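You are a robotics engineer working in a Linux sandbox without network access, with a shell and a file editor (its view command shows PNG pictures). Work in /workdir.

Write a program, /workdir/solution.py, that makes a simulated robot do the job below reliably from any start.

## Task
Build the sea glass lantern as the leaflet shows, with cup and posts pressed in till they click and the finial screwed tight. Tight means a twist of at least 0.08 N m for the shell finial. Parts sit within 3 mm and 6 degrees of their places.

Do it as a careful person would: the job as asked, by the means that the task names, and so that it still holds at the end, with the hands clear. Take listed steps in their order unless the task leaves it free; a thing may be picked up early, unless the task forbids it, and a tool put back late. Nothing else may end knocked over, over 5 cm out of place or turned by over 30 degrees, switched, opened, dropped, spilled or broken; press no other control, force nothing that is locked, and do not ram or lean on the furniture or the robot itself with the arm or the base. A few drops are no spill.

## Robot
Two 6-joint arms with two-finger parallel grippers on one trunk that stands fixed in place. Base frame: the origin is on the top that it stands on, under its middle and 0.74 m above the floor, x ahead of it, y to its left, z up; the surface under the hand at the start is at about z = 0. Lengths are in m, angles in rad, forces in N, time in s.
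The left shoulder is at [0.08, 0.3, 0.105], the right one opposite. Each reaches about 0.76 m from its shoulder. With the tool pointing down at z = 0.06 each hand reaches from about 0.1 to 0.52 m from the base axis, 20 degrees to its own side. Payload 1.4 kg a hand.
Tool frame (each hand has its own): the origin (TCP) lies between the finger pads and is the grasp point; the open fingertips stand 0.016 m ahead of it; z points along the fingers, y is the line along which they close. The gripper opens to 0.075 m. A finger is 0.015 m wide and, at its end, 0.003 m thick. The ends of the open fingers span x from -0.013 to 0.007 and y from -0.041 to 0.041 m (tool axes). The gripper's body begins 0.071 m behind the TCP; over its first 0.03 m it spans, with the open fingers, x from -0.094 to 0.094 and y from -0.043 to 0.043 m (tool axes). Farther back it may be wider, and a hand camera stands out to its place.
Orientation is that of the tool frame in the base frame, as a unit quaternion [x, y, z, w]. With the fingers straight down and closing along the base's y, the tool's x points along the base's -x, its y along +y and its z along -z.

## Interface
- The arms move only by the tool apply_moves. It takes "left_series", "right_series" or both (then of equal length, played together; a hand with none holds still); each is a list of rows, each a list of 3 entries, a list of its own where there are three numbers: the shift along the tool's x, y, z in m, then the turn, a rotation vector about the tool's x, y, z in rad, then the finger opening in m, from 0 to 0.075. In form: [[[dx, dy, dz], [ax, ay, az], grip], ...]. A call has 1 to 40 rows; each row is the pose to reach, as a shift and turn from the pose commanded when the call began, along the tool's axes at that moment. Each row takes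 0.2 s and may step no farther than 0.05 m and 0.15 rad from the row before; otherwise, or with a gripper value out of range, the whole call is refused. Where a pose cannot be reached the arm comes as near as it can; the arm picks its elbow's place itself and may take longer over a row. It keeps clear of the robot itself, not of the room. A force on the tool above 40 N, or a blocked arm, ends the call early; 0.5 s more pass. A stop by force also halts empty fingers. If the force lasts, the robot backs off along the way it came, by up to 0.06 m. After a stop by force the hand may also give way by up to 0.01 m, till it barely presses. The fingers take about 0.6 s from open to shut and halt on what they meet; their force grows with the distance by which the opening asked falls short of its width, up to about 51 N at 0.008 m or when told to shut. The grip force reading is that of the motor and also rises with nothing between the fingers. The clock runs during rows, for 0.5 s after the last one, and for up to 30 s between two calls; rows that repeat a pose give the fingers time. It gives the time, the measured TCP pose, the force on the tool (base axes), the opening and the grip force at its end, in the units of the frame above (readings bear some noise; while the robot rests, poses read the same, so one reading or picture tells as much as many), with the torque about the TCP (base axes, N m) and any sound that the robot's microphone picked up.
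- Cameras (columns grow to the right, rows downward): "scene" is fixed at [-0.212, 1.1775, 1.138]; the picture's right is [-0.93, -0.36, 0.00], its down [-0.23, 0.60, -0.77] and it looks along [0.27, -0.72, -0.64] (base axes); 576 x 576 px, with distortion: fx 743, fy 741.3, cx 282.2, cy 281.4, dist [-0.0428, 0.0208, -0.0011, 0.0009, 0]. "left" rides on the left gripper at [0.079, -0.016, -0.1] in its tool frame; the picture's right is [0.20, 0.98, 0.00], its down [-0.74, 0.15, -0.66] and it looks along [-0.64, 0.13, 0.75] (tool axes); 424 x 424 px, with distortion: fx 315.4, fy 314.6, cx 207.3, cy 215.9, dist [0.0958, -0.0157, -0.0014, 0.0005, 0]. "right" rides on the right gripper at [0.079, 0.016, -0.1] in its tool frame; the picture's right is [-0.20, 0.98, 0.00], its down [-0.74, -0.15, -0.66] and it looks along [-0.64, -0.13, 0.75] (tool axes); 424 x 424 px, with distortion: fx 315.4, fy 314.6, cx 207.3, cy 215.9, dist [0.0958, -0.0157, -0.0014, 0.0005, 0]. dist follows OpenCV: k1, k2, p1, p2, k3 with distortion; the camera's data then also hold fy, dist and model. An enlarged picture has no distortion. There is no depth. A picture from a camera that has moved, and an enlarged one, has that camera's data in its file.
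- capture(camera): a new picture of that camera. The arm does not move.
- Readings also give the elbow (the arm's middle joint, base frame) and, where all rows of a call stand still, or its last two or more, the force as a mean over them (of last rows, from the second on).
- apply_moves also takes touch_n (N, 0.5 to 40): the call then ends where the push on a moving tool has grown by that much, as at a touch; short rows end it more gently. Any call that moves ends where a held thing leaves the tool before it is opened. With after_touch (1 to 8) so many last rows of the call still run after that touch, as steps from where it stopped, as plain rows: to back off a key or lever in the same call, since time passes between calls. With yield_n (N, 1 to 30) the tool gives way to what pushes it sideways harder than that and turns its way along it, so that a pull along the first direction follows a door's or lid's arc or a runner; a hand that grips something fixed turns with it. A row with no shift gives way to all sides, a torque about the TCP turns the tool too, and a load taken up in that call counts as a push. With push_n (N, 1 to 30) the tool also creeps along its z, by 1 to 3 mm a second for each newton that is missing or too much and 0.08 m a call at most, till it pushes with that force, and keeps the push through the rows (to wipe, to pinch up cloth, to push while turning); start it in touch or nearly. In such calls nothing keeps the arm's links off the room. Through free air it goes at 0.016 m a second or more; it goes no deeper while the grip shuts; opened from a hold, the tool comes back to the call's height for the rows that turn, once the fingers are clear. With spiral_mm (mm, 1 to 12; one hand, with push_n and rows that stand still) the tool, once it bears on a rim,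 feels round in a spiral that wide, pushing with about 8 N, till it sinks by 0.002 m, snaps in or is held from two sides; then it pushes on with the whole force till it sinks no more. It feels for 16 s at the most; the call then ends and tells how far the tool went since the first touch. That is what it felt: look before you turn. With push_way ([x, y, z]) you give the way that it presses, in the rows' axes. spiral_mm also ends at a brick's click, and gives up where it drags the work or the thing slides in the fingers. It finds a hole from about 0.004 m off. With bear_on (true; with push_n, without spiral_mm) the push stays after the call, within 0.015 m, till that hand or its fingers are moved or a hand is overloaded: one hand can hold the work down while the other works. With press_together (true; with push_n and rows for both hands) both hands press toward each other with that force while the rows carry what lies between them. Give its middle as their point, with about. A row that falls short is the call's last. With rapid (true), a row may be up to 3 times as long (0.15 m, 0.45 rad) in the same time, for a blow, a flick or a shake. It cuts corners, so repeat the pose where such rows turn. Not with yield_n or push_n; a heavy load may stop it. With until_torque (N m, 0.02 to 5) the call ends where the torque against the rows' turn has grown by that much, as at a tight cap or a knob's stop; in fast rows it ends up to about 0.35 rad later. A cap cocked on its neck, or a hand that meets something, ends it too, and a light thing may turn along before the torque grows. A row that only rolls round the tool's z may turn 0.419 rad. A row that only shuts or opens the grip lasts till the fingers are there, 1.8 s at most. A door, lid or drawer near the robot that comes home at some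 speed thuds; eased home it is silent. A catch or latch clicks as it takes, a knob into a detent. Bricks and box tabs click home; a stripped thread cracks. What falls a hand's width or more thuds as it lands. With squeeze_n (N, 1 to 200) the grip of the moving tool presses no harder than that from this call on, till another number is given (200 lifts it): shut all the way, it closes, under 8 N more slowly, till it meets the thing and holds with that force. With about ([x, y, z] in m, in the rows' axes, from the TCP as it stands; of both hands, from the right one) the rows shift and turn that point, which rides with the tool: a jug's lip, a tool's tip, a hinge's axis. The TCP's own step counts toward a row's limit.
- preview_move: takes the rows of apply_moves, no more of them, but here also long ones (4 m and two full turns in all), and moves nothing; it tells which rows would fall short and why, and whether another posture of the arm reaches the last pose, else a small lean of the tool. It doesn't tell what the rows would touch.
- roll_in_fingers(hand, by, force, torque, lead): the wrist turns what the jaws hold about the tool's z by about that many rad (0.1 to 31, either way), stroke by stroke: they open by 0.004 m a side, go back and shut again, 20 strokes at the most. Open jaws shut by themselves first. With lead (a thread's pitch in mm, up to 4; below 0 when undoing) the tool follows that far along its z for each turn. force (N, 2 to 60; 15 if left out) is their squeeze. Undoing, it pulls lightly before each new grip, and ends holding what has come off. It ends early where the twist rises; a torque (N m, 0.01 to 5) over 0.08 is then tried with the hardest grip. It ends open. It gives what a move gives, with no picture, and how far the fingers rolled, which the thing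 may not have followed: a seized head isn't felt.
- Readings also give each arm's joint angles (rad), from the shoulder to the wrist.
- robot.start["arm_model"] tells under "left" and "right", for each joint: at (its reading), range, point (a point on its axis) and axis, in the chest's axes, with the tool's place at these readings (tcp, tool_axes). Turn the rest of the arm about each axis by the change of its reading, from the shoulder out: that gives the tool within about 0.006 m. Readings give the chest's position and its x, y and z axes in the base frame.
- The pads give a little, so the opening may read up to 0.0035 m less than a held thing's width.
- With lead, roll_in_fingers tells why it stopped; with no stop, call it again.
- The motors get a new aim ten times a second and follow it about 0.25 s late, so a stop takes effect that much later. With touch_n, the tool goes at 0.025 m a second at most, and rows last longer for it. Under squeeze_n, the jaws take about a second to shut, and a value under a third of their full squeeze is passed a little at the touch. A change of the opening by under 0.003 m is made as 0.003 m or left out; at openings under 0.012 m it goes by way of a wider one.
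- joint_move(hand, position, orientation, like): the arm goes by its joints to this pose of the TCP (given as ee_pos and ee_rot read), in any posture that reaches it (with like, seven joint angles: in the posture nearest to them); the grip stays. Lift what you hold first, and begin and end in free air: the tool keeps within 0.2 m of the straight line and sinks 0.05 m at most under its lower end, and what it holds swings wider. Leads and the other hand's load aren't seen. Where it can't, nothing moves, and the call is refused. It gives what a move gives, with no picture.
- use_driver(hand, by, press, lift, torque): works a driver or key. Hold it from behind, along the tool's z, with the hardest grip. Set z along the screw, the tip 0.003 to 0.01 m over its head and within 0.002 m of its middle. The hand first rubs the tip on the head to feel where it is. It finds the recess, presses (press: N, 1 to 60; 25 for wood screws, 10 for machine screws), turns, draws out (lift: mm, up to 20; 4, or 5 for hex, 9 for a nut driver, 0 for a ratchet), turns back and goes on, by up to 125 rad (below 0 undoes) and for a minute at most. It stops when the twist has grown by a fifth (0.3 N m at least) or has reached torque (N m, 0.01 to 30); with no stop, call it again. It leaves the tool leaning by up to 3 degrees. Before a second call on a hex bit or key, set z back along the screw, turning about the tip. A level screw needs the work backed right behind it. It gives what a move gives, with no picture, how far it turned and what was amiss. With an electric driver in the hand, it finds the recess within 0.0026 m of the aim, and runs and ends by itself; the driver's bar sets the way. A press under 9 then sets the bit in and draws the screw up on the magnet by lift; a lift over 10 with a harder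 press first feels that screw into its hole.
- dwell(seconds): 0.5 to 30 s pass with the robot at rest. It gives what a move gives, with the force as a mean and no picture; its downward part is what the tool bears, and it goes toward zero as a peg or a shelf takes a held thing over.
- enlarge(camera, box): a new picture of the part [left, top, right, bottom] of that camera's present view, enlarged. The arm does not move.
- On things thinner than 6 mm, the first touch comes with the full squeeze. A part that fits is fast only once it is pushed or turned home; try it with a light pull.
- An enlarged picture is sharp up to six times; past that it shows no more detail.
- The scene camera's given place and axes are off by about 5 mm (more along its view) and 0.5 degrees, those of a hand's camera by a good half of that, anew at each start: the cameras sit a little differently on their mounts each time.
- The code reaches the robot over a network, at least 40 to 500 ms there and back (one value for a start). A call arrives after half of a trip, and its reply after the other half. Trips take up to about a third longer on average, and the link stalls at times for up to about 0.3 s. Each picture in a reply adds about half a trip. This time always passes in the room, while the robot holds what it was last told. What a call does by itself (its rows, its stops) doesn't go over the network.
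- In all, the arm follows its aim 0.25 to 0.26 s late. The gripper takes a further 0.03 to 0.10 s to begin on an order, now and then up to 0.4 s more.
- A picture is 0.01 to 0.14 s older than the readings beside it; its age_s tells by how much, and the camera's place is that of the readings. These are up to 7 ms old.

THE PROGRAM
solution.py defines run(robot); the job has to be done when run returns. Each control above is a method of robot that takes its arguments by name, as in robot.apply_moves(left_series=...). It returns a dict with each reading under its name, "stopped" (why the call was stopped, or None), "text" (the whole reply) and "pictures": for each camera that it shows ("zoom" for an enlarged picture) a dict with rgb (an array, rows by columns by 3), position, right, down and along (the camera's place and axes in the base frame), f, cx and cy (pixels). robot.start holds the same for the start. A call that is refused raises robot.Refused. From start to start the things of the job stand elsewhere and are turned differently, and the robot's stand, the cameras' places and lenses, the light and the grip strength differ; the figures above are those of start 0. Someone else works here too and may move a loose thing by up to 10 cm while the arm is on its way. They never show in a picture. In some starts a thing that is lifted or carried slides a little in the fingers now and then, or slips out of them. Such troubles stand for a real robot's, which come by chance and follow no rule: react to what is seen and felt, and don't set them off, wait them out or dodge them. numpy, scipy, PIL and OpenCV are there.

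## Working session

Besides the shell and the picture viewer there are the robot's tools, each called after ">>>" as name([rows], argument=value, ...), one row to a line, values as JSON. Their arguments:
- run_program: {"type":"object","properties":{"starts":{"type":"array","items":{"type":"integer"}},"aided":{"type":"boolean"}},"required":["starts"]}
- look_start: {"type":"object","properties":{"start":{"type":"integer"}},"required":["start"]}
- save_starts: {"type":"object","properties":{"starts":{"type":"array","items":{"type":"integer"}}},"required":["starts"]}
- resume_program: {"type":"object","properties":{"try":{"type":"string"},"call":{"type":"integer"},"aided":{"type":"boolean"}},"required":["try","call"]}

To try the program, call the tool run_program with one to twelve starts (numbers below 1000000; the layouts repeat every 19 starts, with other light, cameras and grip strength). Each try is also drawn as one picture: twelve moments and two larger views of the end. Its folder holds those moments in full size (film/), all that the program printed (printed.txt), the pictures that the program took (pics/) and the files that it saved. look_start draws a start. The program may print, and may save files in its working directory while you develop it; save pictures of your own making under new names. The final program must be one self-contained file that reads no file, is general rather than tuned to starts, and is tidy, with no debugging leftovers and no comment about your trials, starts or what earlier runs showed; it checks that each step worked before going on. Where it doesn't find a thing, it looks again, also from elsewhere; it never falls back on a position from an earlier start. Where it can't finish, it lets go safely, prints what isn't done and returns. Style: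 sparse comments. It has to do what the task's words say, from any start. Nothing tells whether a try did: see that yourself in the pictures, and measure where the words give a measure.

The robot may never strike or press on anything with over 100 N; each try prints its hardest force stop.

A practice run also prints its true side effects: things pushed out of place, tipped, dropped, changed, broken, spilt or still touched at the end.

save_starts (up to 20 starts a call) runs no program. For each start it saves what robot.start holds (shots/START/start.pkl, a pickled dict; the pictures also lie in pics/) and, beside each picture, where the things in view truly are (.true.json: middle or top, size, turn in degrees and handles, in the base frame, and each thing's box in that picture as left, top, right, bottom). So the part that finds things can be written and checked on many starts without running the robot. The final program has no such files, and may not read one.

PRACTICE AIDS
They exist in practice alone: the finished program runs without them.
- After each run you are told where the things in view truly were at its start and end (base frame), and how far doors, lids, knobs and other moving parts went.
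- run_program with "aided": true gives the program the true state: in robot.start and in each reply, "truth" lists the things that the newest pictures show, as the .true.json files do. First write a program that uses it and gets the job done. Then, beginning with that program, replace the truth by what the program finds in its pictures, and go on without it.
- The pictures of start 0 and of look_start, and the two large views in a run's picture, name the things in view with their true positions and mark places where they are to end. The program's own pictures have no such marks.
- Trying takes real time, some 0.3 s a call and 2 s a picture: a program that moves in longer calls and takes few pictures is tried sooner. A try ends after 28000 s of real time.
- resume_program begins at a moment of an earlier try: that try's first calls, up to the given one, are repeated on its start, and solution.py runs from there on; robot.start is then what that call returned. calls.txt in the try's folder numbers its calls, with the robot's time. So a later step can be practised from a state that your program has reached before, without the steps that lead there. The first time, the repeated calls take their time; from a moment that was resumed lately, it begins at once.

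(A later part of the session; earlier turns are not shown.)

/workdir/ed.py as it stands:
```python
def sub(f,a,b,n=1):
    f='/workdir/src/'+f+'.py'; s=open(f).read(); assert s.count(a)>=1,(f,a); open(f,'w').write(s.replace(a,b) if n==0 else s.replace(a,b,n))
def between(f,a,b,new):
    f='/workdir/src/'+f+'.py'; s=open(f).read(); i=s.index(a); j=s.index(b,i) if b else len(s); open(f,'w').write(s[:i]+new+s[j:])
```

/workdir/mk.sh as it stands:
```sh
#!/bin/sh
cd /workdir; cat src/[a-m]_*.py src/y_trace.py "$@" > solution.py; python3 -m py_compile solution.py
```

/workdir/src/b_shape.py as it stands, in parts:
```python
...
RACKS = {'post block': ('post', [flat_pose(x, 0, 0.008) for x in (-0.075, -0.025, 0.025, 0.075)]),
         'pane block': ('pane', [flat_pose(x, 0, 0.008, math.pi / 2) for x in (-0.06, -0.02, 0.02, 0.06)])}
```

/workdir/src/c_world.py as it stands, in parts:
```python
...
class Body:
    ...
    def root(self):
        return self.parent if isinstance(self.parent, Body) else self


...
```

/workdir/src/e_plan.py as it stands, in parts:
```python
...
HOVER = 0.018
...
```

```bash
cd /workdir && cat src/c_world.py src/d_see.py
```

```text
# ---------------------------------------------------------------- the robot's own body

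# Sections of a finger: z, back edge x, inner face y, outer face y.
FINGER_SECTIONS = np.array([(0.016, -0.006, 0.0, 0.003), (-0.005, -0.023, 0.0005, 0.007), (-0.038, -0.05, 0.002, 0.018),
                            (-0.058, -0.094, 0.003, 0.024)])
FINGER_FRONT = 0.007


def finger_shape():
    levels = [list(itertools.product((back, FINGER_FRONT), (inner, outer), (z,))) for z, back, inner, outer in FINGER_SECTIONS]
    return Shape([Solid(*levels[:3]), Solid(*levels[2:])])


def finger_balls():
    balls = []
    for z in (0.0143, 0.009, 0.003, -0.004, -0.012, -0.022, -0.034, -0.046, -0.056):
        back, inner, outer = (np.interp(-z, -FINGER_SECTIONS[:, 0], FINGER_SECTIONS[:, k]) for k in (1, 2, 3))
        r = (outer - inner) / 2
        for x in np.linspace(back + r, FINGER_FRONT - r, int((FINGER_FRONT - back) / (1.6 * r + 0.004)) + 2):
            balls.append((x, inner + r, z, r))
    return np.array(balls)


def rod(start, end, radius, count):
    return np.c_[np.linspace(start, end, count), np.full(count, radius)]


FINGER, FINGER_BALLS = finger_shape(), finger_balls()
PALM = Shape([box((-0.094, 0.009), (-0.07, 0.07), (-0.085, -0.056))])
LINK_BALLS = {
    1: np.vstack([rod((0, 0, 0), (0, 0, 0.2), 0.045, 5), rod((0, 0, 0.264), (0, 0, 0.264), 0.056, 1)]),
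    2: np.vstack([rod((0.04, 0, 0.05), (0.245, 0, 0.06), 0.044, 6)]),
    3: np.vstack([rod((0.045, 0, -0.074), (0.075, 0, -0.074), 0.041, 2), rod((0.04, 0, -0.025), (0.04, 0, -0.025), 0.042, 1)]),
    5: np.vstack([rod((-0.044, 0, -0.105), (-0.044, 0, -0.17), 0.035, 3), rod((-0.005, 0, -0.122), (0.06, 0, -0.122), 0.017, 4),
                  rod((-0.08, 0, -0.097), (-0.08, 0, -0.097), 0.02, 1)]
                 + [rod((-0.083, y, -0.074), (-0.004, y, -0.074), 0.016, 5) for y in (-0.031, 0, 0.031)])}
POLE = np.vstack([rod((0, 0, 0.0), (0, 0, 0.075), 0.062, 3), rod((0, 0, 0.085), (-0.22, 0, 0.62), 0.035, 16)])
UPPER_ARM_BALLS = len(LINK_BALLS[1])


# The controller will not let these balls on the right hand touch these rounded boxes (middle, half size, rounding).
GUARD_FINGER = np.array([(5, 3, 9, 17), (-15, 2, 1, 20), (1, 7, -31, 24), (-39, 4, -36, 29), (-76, 10, -62, 33), (-3, 14, -61, 28)]) / 1000
GUARD_PALM = np.array([(-76, 20, -77, 36), (-76, -20, -77, 36), (-12, 24, -75, 34), (-12, -24, -75, 34), (-42, 0, -115, 46),
                       (-48, 0, -173, 46), (84, 20, -110, 29), (77, 16, -130, 21), (31, 11, -118, 21)]) / 1000
GUARD_UPPER_ARM = (((-0.002, 0, 0.018), (0, 0, 0.02), 0.033), ((0.005, 0, 0.12), (0.009, 0.007, 0.1), 0.007))
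GUARD_FOOT = ((0, 0, 0.016), (0.011, 0.08, 0.029), 0.015)


def guard_balls(hand, gap):
    finger = GUARD_FINGER + (0, gap / 2, 0, 0)
    return np.vstack([finger, finger * (1, -1, 1, 1), GUARD_PALM * (1, 1 if hand == 'right' else -1, 1, 1)])


def box_distance(points, middle, half, rounding):
    beyond = np.abs(points - middle) - half
    return np.linalg.norm(np.maximum(beyond, 0), axis=-1) + np.minimum(beyond.max(-1), 0) - rounding


def guard_distance(hand, readings, balls):
    frames = AS_READ[hand].links(readings)
    points = apply(frames[5], balls[:, :3])
    gaps = [box_distance(apply(inverse(frames[1]), points), *part) for part in GUARD_UPPER_ARM]
    gaps += [box_distance(points - foot, *GUARD_FOOT) for foot in FOOT.values()]
    return (np.min(gaps, 0) - balls[:, 3]).min(1)


def arm_balls(arm, q, gap):
    """Middles and radii of balls that fill the arm, from the shoulder to the fingertips."""
    frames = arm.links(q)
    camera = (0.085, -0.017 if arm.hand == 'left' else 0.017, -0.107, 0.027)
    finger = FINGER_BALLS + (0, gap / 2, 0, 0)
    groups = dict(LINK_BALLS)
    groups[5] = np.vstack([groups[5], camera, finger, finger * (1, -1, 1, 1)])
    return (np.concatenate([apply(frames[k], balls[:, :3]) for k, balls in groups.items()], -2),
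            np.concatenate([balls[:, 3] for balls in groups.values()]))


# ---------------------------------------------------------------- what is known of the world

DEGREE = math.pi / 180
PLAY = np.array([0.0025, 0, 0, 0, 0, 0.0007])
# The errors of an arm: joint offsets, stray errors that change with posture, sag for each N m, and the place of its foot.
ARM_ERRORS = np.array([np.zeros(6), np.zeros(6), [0, 0.0012, 0.0017, 0.0052, 0.01, 0.005], [0, 0, 0, 0, -0.012, 0]])
ARM_SPREAD = np.array([[0.008, 0.008, 0.009, 0.048, 0.028, 0.04], [0.0022, 0.0022, 0.0026, 0.0034, 0.0034, 0.0034],
                       [0, 0.0003, 0.0003, 0.002, 0.003, 0.003], [0.025, 0.015, 0.01, 0.004, 0.006, 0]])
ARM_TERMS = {'left': np.arange(24).reshape(4, 6), 'right': np.arange(24, 48).reshape(4, 6)}
BODY_COUNT = 20
FRONT_WALL = 0.72
TABLE_SIZE = (0.78, 0.98)
IN_RACK = np.array([0.0003, 0.0003, 0.0002, 0.0035, 0.0035, 0.005])


def spread(shift, height, tilt, yaw):
    return np.array([shift, shift, height, tilt * DEGREE, tilt * DEGREE, yaw * DEGREE])


def twists(point, axes):
    return np.block([[axes, np.cross(point, axes.T).T], [np.zeros((3, 3)), axes]])


class Body:
    """A camera or a thing. Its pose is held relative to its parent: the table (None), a hand or another body."""

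    def __init__(self, kind, slot):
        self.kind, self.slot, self.shape = kind, slot, SHAPES.get(kind)
        self.parent, self.anchor = None, None
        self.checked, self.seated, self.blueness, self.grasps = False, False, 0.0, []
        self.lost_at, self.lost_yaw = None, 0.0

    def __str__(self):
        return self.kind

    @property
    def root(self):
        return self.parent if isinstance(self.parent, Body) else self


class World:
    """One Kalman filter over the errors of both arms, the mounts of the cameras and the poses of all things."""

    def __init__(self, start):
        size = 48 + 6 * BODY_COUNT
        self.x, self.P, self.bodies = np.zeros(size), np.zeros((size, size)), []
        self.q = {hand: joint_reading(start, hand) for hand in HANDS}
        self.gap = {hand: start[hand + '_finger_gap'] for hand in HANDS}
        self.wall = -0.47
        self.play = {hand: np.zeros(6) for hand in HANDS}
        self.cameras = {camera: self.add('camera') for camera in HANDS + ('scene',)}
        self.put(self.cameras['scene'], camera_pose(start['pictures']['scene']), spread(0.006, 0.015, 0.5, 0.5))
        for hand, terms in ARM_TERMS.items():
            self.x[terms], self.P[terms, terms] = ARM_ERRORS, ARM_SPREAD ** 2
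            tool = AS_READ[hand].forward(self.q[hand])
            self.put(self.cameras[hand], inverse(tool) @ camera_pose(start['pictures'][hand]), spread(0.002, 0.004, 0.3, 0.3), hand)
            # The readings are truest in the resting posture.
            self.x, self.P = self.corrected(self.x, self.P, self.slopes(hand, tool[:3, 3]), tool[:3, 3] - self.pose(hand)[:3, 3],
                                            np.full(3, 0.002 ** -2))
        self.kit = [self.add(kind) for kind in KIT]
        for rack, (kind, places) in RACKS.items():
            for place in places:
                self.kit.append(self.add(kind))
                self.put(self.kit[-1], place, IN_RACK, self.all(rack)[0])

    def add(self, kind):
        first = 48 + 6 * len(self.bodies)
        self.bodies.append(Body(kind, slice(first, first + 6)))
        return self.bodies[-1]

    def all(self, kind):
        return [body for body in self.kit if body.kind == kind]

    def things(self):
        return [body for body in self.kit if body.root.anchor is not None]

    def missing(self):
        return [body for body in self.kit if body.anchor is None]

    def unchecked(self):
        return [body for body in self.things() if body.parent is None and not body.checked]

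    def children(self, parent):
        return [body for body in self.kit if body.parent == parent]

    def family(self, body):
        return [body] + self.children(body)

    def put(self, body, local, sigmas, parent=None, about=None):
        """Set a pose in the parent's frame afresh; the sigmas hold along the body's own axes, or those of about."""
        body.parent, body.anchor = parent, local.copy()
        self.x[body.slot], self.P[body.slot], self.P[:, body.slot] = 0, 0, 0
        self.doubt(body, sigmas, about)

    def forget(self, body):
        body.parent, body.anchor, body.checked, body.seated = None, None, False, False

    def lose(self, body):
        body.lost_at, body.lost_yaw = apply(self.pose(body), body.shape.middle) * (1, 1, 0), yaw_of(self.pose(body))
        self.forget(body)

    def doubt(self, body, sigmas, about=None):
        local = self.local(body)
        about = local if about is None else about
        A = np.zeros((6, 6))
        A[:3, :3] = A[3:, 3:] = about[:3, :3]
        A[:3, 3:] = np.cross(about[:3, :3].T, local[:3, 3] - about[:3, 3]).T
        self.P[body.slot, body.slot] += (A * sigmas ** 2) @ A.T

    def local(self, body):
        return nudged(body.anchor, self.x[body.slot])

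    def height(self, body):
        return max([body.shape.corners[:, 2].max()] + [apply(self.local(child), child.shape.corners)[:, 2].max() for child in self.children(body)])

    def on_table(self, points):
        x, y = FRONT_WALL - points[..., 0], points[..., 1] - self.wall
        return (x > 0) & (x < TABLE_SIZE[0]) & (y > -0.1) & (y < TABLE_SIZE[1])

    def arm(self, hand):
        return Arm(hand, self.x[ARM_TERMS[hand][3]], self.x[ARM_TERMS[hand][0]])

    def joint_errors(self, hand, q):
        offsets, stray, sag, _ = self.x[ARM_TERMS[hand]]
        return offsets + stray + sag * gravity_load(q)

    def joints(self, hand):
        """The joint angles as they truly are."""
        return self.q[hand] + self.joint_errors(hand, self.q[hand]) + self.play[hand]

    def note_joints(self, hand, q, by_way_of=()):
        """Take new readings. The farther the arm has gone, the less is still known of its stray errors."""
        for step in np.diff([self.q[hand], *by_way_of, q], axis=0):
            self.play[hand] = np.clip(self.play[hand] - step, -PLAY, PLAY)
        moved = np.abs(q - self.q[hand])
        keep = math.exp(-np.linalg.norm(moved) / 0.7) * (1 - 0.2 * np.minimum(moved / 0.01, 1))
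        terms = ARM_TERMS[hand][1]
        self.x[terms] *= keep
        self.P[terms] *= keep[:, None]
        self.P[:, terms] *= keep
        self.P[terms, terms] += (1 - keep ** 2) * ARM_SPREAD[1] ** 2
        self.q[hand] = q

    def pose(self, node):
        if node is None:
            return np.eye(4)
        return self.arm(node).forward(self.joints(node)) if node in HANDS else self.pose(node.parent) @ self.local(node)

    def motion(self, node):
        """The pose of a hand or body, and its twist about the origin for a change in each term of the state."""
        G = np.zeros((6, len(self.x)))
        if node is None:
            return np.eye(4), G
        if node in HANDS:
            arm, q = self.arm(node), self.joints(node)
            J = arm.jacobian(q, np.zeros(3))
            G[:, ARM_TERMS[node].ravel()] = np.c_[J, J, J * gravity_load(q), twists(arm.foot[:3, 3], np.eye(3))]
            return arm.forward(q), G
        above, G = self.motion(node.parent)
        T = above @ self.local(node)
        G[:, node.slot] = twists(T[:3, 3], above[:3, :3])
        return T, G

    def slopes(self, node, point):
        """How a point that rides on a hand or body moves with each term of the state."""
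        G = self.motion(node)[1]
        return G[:3] + np.cross(G[3:].T, point).T

    def doubt_between(self, a, b, point):
        """The largest level doubt of where a point of a lies on b, and its direction."""
        J = (self.slopes(a, point) - self.slopes(b, point))[:2]
        values, vectors = np.linalg.eigh(J @ self.P @ J.T)
        return math.sqrt(values[1]), np.r_[vectors[:, 1], 0]

    def corrected(self, x0, P, slopes, misses, weights):
        """One step of the iterated update from the prior x0, P; gives the new state and its covariance."""
        used = np.flatnonzero(slopes.any(0))
        J = slopes[:, used]
        H = J.T @ (J * weights[:, None])
        gain = np.linalg.solve(np.eye(len(used)) + P[np.ix_(used, used)] @ H, P[used]).T
        x = x0 + gain @ (J.T @ (weights * misses) + H @ (self.x - x0)[used])
        P = P - gain @ H @ P[used]
        return x, (P + P.T) / 2

    def balls(self, hand):
        return np.column_stack(arm_balls(self.arm(hand), self.joints(hand), self.gap[hand]))

    def hidden(self, points, camera, eye, but=(), hands=HANDS):
        """Which points the robot, or things other than those named, hide from a camera at eye."""
        hidden = np.zeros(len(points), bool)
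        covers = [(body.shape, self.pose(body), -0.0002) for body in self.things() if body not in but]
        balls = [POLE]
        for hand in hands:
            tool = self.pose(hand)
            for side in (1, -1):
                finger = tool @ pose((0, side * self.gap[hand] / 2, 0), np.diag([1.0, side, 1.0]))
                covers.append((FINGER, finger, 0.0015))
            if hand == camera:
                covers.append((PALM, tool, 0.0))
            else:
                balls.append(self.balls(hand)[:-2 * len(FINGER_BALLS)])
        for shape, T, grow in covers:
            back = inverse(T)
            hidden |= shape.hides(apply(back, points), apply(back, eye), grow)
        balls = np.vstack(balls)
        return hidden | passes_near(points[:, None], eye, balls[:, :3], balls[:, 3]).any(1)


# ---------------------------------------------------------------- pictures

BINS = 8
EDGE_CONTRAST = 0.3


def camera_pose(data):
    u, _, v = np.linalg.svd(np.array([data['right'], data['down'], data['along']], float).T)
    return pose(data['position'], u @ v)


def edge_worth(gradient):
    return gradient ** 2 / (gradient ** 2 + EDGE_CONTRAST ** 2)


class Picture:
    """A picture without distortion."""

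    def __init__(self, camera, data):
        self.camera, self.f, self.centre = camera, data['f'], np.array([data['cx'], data['cy']])
        self.rgb = np.asarray(data['rgb'])
        self.size = np.array(self.rgb.shape[1::-1])
        if 'dist' in data:
            K = np.array([[self.f, 0, data['cx']], [0, data['fy'], data['cy']], [0, 0, 1]])
            even = np.array([K[0], [0, self.f, data['cy']], K[2]])
            maps = cv2.initUndistortRectifyMap(K, np.asarray(data['dist'], float), None, even, tuple(self.size), cv2.CV_32FC1)
            self.rgb = cv2.remap(self.rgb, *maps, cv2.INTER_CUBIC, borderMode=cv2.BORDER_REPLICATE)
        self.tone = cv2.GaussianBlur(np.sqrt(self.rgb.astype(np.float32) + 4), (0, 0), 0.7)
        self.maps = {}

    def pixels(self, eye, points):
        seen = apply(inverse(eye), points)
        return seen[..., :2] / np.maximum(seen[..., 2:], 1e-3) * self.f + self.centre

    def rays(self, eye, pixels):
        pixels = np.atleast_2d(pixels)
        return np.c_[(pixels - self.centre) / self.f, np.ones(len(pixels))] @ eye[:3, :3].T

    def shows(self, pixels, border=4):
        return ((pixels > border) & (pixels < self.size - 1 - border)).all(-1)

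    def edges_across(self, pixels, normals, reach, count=4):
        """Offsets and worth of the strongest edges on the lines through the pixels."""
        steps = np.arange(-reach - 1, reach + 2)[:, None]
        profile = 0
        for side in (-1.5, 0, 1.5):
            at = (pixels[:, None] + steps * normals[:, None] + side * (normals[:, ::-1] * (1, -1))[:, None]).astype(np.float32)
            profile = profile + cv2.remap(self.tone, at, None, cv2.INTER_LINEAR, borderMode=cv2.BORDER_REPLICATE) / 3
        gradient = np.linalg.norm(profile[:, 2:] - profile[:, :-2], axis=2) / 2
        a, b, c = gradient[:, :-2], gradient[:, 1:-1], gradient[:, 2:]
        peaks = np.where((b > a) & (b >= c), b, 0)
        offsets = np.arange(1 - reach, reach) + np.clip(0.5 * (a - c) / np.minimum(a - 2 * b + c, -1e-6), -0.5, 0.5)
        best = np.argsort(-peaks, 1)[:, :count]
        return np.take_along_axis(offsets, best, 1), edge_worth(np.take_along_axis(peaks, best, 1))

    def edge_maps(self, cell):
        """For each direction, how clearly an edge runs near each cell of the shrunken picture."""
        if cell not in self.maps:
            tone = cv2.resize(self.tone, None, fx=1 / cell, fy=1 / cell, interpolation=cv2.INTER_AREA)
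            gx, gy = cv2.Sobel(tone, -1, 1, 0, scale=1 / 8), cv2.Sobel(tone, -1, 0, 1, scale=1 / 8)
            xx, xy, yy = (gx * gx).sum(2), (gx * gy).sum(2), (gy * gy).sum(2)
            maps = []
            for a in np.arange(BINS) * math.pi / BINS:
                across = xx * math.cos(a) ** 2 + xy * math.sin(2 * a) + yy * math.sin(a) ** 2
                worth = across / (across + EDGE_CONTRAST ** 2) * (across > 0.8 * (xx + yy))
                maps.append(cv2.GaussianBlur(worth.astype(np.float32), (0, 0), 1.0))
            self.maps[cell] = np.minimum(np.array(maps) * 1.3, 1)
        return self.maps[cell]

    def shift_scores(self, outlines, cell, window):
        """For each outline (pixels, normals), how well it lies on edges at every shift within the window."""
        n = int(window / cell) + 1
        maps = np.pad((self.edge_maps(cell) * 255).astype(np.uint8), ((0, 0), (2 * n + 1,) * 2, (2 * n + 1,) * 2), constant_values=25)
        patches = np.lib.stride_tricks.sliding_window_view(maps, (2 * n + 1, 2 * n + 1), (1, 2))
        scores = []
        for pixels, normals in outlines:
            at = np.clip(np.round((pixels + 0.5) / cell - 0.5).astype(int) + n + 1, 0, np.array(patches.shape[2:0:-1]) - 1)
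            direction = np.round(np.arctan2(normals[:, 1], normals[:, 0]) / math.pi * BINS).astype(int) % BINS
            scores.append(patches[direction, at[:, 1], at[:, 0]].sum(0, dtype=np.float32) / (255 * max(len(at), 20)))
        return np.array(scores), np.stack(np.meshgrid(*[np.arange(-n, n + 1) * cell] * 2), -1)


def outline(picture, eye, shape, T, gap, border=4):
    """Points on the edges of a shape that face the camera, in its own frame, with their pixels and normals."""
    local_eye = apply(inverse(T), eye[:3, 3])
    edges = shape.edges_from(local_eye)
    edges = edges[(apply(inverse(eye) @ T, edges)[..., 2] > 0.02).all(1)]
    ends = picture.pixels(eye, apply(T, edges))
    lengths = np.linalg.norm(ends[:, 1] - ends[:, 0], axis=1)
    points, edge = along_edges(edges, lengths, gap)
    pixels = picture.pixels(eye, apply(T, points))
    keep = picture.shows(pixels, border) & ((np.arange(len(edge)) * 0.618034) % 1 < lengths[edge] / gap)
    keep[keep] = ~shape.hides(points[keep], local_eye)
    return points[keep], pixels[keep], (unit(ends[:, 1] - ends[:, 0])[:, ::-1] * (-1, 1))[edge[keep]]


class Sight:
    """The edges of some bodies, as a picture should show them."""

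    def __init__(self, world, picture, bodies, gap, border=4, covers=True):
        self.world, self.picture, self.bodies = world, picture, bodies
        eye = world.pose(world.cameras[picture.camera])
        poses = [world.pose(body) for body in bodies]
        parts = [outline(picture, eye, body.shape, T, gap, border) for body, T in zip(bodies, poses)]
        owner = np.concatenate([np.full(len(part[0]), k) for k, part in enumerate(parts)])
        points, pixels, normals = (np.vstack(column) for column in zip(*parts))
        placed = np.vstack([apply(T, part[0]) for T, part in zip(poses, parts)])
        seen = ~world.hidden(placed, picture.camera, eye[:3, 3], bodies) if covers else np.ones(len(placed), bool)
        for k, (body, T) in enumerate(zip(bodies, poses)):
            rest = seen & (owner != k)
            seen[rest] = ~body.shape.hides(apply(inverse(T), placed[rest]), apply(inverse(T), eye[:3, 3]))
        self.owner, self.points, self.pixels, self.normals = owner[seen], points[seen], pixels[seen], normals[seen]
        self.scale = picture.f / np.linalg.norm(placed[seen] - eye[:3, 3], axis=1)

    def __len__(self):
        return len(self.points)

    def project(self):
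        """Where the points lie for the present state, and how they move with each of its terms."""
        eye, eye_motion = self.world.motion(self.world.cameras[self.picture.camera])
        pixels, slopes = np.zeros((len(self), 2)), np.zeros((len(self), 2, len(self.world.x)))
        for k in np.unique(self.owner):
            T, motion = self.world.motion(self.bodies[k])
            mine = self.owner == k
            points = apply(T, self.points[mine])
            seen = apply(inverse(eye), points)
            flat = seen[:, :2] / seen[:, 2:]
            pull = (eye[:3, :2].T - flat[..., None] * eye[:3, 2]) * self.picture.f / seen[:, 2, None, None]
            pixels[mine] = flat * self.picture.f + self.picture.centre
            slopes[mine] = np.concatenate([pull, np.cross(points[:, None], pull)], 2) @ (motion - eye_motion)
        return pixels, slopes


def align(world, picture, bodies):
    """Search as widely as the state is in doubt, and move it to where the bodies' edges meet the picture's."""
    P = world.P
    for _ in range(3):
        sight = Sight(world, picture, bodies, 8, -10)
        if len(sight) < 12:
            return
        some = np.unique(np.linspace(0, len(sight) - 1, 220).astype(int))
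        pixels, slopes = (a[some] for a in sight.project())
        used = np.flatnonzero(slopes.any((0, 1)))
        values, vectors = np.linalg.eigh(P[np.ix_(used, used)])
        moves = slopes[..., used] @ (vectors * np.sqrt(np.maximum(values, 0)))
        mean = moves.mean(0)
        shift_doubt = mean @ mean.T + np.eye(2) * 4
        window = min(3.2 * math.sqrt(shift_doubt.diagonal().max()) + 2, 160)
        bends = (moves - mean).reshape(2 * len(some), -1)
        modes = (bends @ np.linalg.eigh(bends.T @ bends)[1][:, :-5:-1]).T.reshape(-1, len(some), 2)
        sizes = np.linalg.norm(modes, axis=(1, 2)) / math.sqrt(len(some))
        for cell in (1, 1.5, 2, 3, 4):
            halves = np.round(sizes / cell).astype(int)
            if np.prod(2 * halves + 1) * (window / cell) ** 2 < 45000:
                break
        halves = np.minimum(halves, (4, 2, 1, 0)[:len(halves)])
        grid = np.array(list(itertools.product(*[np.arange(-h, h + 1) * 2.4 / (h + 0.5) for h in halves])))
        guesses = pixels + np.tensordot(grid, modes, 1)
        scores, shifts = picture.shift_scores([(guess, sight.normals[some]) for guess in guesses], cell, window)
        scores -= 0.004 * ((grid ** 2).sum(1)[:, None, None] + (shifts @ np.linalg.inv(shift_doubt) * shifts).sum(2))
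        k, row, column = np.unravel_index(scores.argmax(), scores.shape)
        weights = np.full(2 * len(some), 2.0 / len(some) / cell ** 2)
        x0 = world.x
        for _ in range(2):
            world.x, narrowed = world.corrected(x0, P, slopes.reshape(len(weights), -1), (guesses[k] + shifts[row, column] - pixels).ravel(), weights)
            pixels, slopes = (a[some] for a in sight.project())
        P = narrowed
        if cell < 2:
            return


def fit(world, picture, bodies, x0):
    """Lay the bodies' edges on the picture's. Gives the new covariance, and each body's share of edges met and count."""
    for reach, blur in ((7, 2.5), (4, 1.3), (3, 0.8)):
        sight = Sight(world, picture, bodies, 5)
        if len(sight) < 12:
            return world.P, np.zeros(len(bodies)), np.zeros(len(bodies))
        offsets, worth = picture.edges_across(sight.pixels, sight.normals, reach)
        for _ in range(3):
            pixels, slopes = sight.project()
            misses = offsets - ((pixels - sight.pixels) * sight.normals).sum(1)[:, None]
            odds = worth * np.exp(-misses ** 2 / (2 * (blur ** 2 + (0.0001 * sight.scale[:, None]) ** 2)))
            odds /= odds.sum(1, keepdims=True) + 0.1
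            met = odds.sum(1)
            totals = np.bincount(sight.owner, met, len(bodies))
            weights = met * np.minimum(1, 20 / (totals + 1e-9))[sight.owner] / (0.6 ** 2 + (0.00012 * sight.scale) ** 2)
            world.x, P = world.corrected(x0, world.P, np.einsum('nij,ni->nj', slopes, sight.normals),
                                         (odds * misses).sum(1) / (met + 1e-9), weights)
    counts = np.bincount(sight.owner, minlength=len(bodies))
    return P, np.bincount(sight.owner, met > 0.5, len(bodies)) / np.maximum(counts, 1), counts


def observe(world, picture, bodies, least=0.7, fewest=25, each=0.0):
    """Update the world from a picture. True if the bodies were seen, False if they should have been, else None."""
    x0 = world.x
    if len(Sight(world, picture, bodies, 5)) < fewest:
        return None
    align(world, picture, bodies)
    P, shares, counts = fit(world, picture, bodies, x0)
    doubt = np.sqrt(world.P.diagonal()) + 1e-9
    surprise = (world.x - x0) / doubt @ np.linalg.solve(world.P / np.outer(doubt, doubt) + 1e-9 * np.eye(len(x0)), (world.x - x0) / doubt)
    world.last = (bodies[0].kind, shares @ counts / max(counts.sum(), 1), counts.sum(), surprise)  # DEBUG
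    if counts.sum() >= 0.8 * fewest and shares @ counts > least * counts.sum() and (shares[counts > 25] >= each).all() and surprise < 60:
        world.P = P
        return True
    world.x = x0
    return False
```

```bash
cd /workdir && python3 - <<'E'
from ed import sub
sub('h_work',"""        rise = handling.entry + HOVER if body.root.kind == 'base' else handling.lift
""","""        # A part may slide in the fingers, so it is lifted well clear of its slot.
        rise = handling.entry + HOVER if body.root.kind == 'base' else handling.lift + 0.02 * (body.root.kind in RACKS)
""")
E
./mk.sh; grep -n -A22 "take frame" runs/032_start77/log.txt | cut -c1-170 | head -50
```

```text
493: 784 take frame left tilt 30 [-0.01 -0.12  2.42  0.46 -0.35 -0.7 ] 
494- 787    see 129 left frame 0.99 n377 s1 OK
495- 788    see 130 left frame 0.99 n366 s1 OK
496- 793    miss [ 2.89  0.8  -1.39  7.65 29.54  0.19] gap 20.8 60.6
497- 794    hover [-0.96  0.5   1.04  1.24  0.33  0.71] tilt 28
498- 801    see 131 left base 0.83 n267 s5 OK
499- 801    see 131 left frame 0.96 n272 s0 OK
500- 801    sight left [True, True] [-2.21  2.3  16.85 28.62 35.01 -9.98] +-0.38
501- 807    see 132 left base 0.95 n114 s7 OK
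502- 807    see 132 left frame 0.97 n273 s2 OK
503- 807    sight left [True, True] [ 0.36 -0.16  0.55 21.71 17.78 -5.36] +-0.30
504- 822    aimed [ 0.35  0.21  7.31 15.38 10.96  2.31]
505- 824    down to 8.0 [ 0.51 -0.41  0.74 16.55 10.89 -4.57] [3.8, -5.2, 1.9]
506- 826    down to 4.0 [ 0.58 -1.18 -0.51  4.97  5.43 -4.99] [2.0, -4.0, 2.4]
507- 828    down to 0.0 [ 0.64 -1.06 -0.51 -2.28  0.09 -3.94] [1.9, -4.3, 5.0]
508- 830    seated [ 0.46 -1.1  -0.55 -4.8   0.27 -2.11] [3.3, -3.6, 4.8]
509- 834    see 133 left base 0.99 n524 s2 OK
510- 834    see 133 left frame 0.99 n397 s0 OK
511- 835    see 134 scene base 0.99 n373 s1 OK
512- 835    see 134 scene frame 0.99 n119 s0 OK
513- 835    verify [-0.1  -0.79  0.28  0.15  0.3  -0.57]
514- 835 CHECKPOINT left2 call 522
515- 835 take roof right tilt 30 [-0.22 -0.34  2.45  0.54  0.11  0.2 ] 
```

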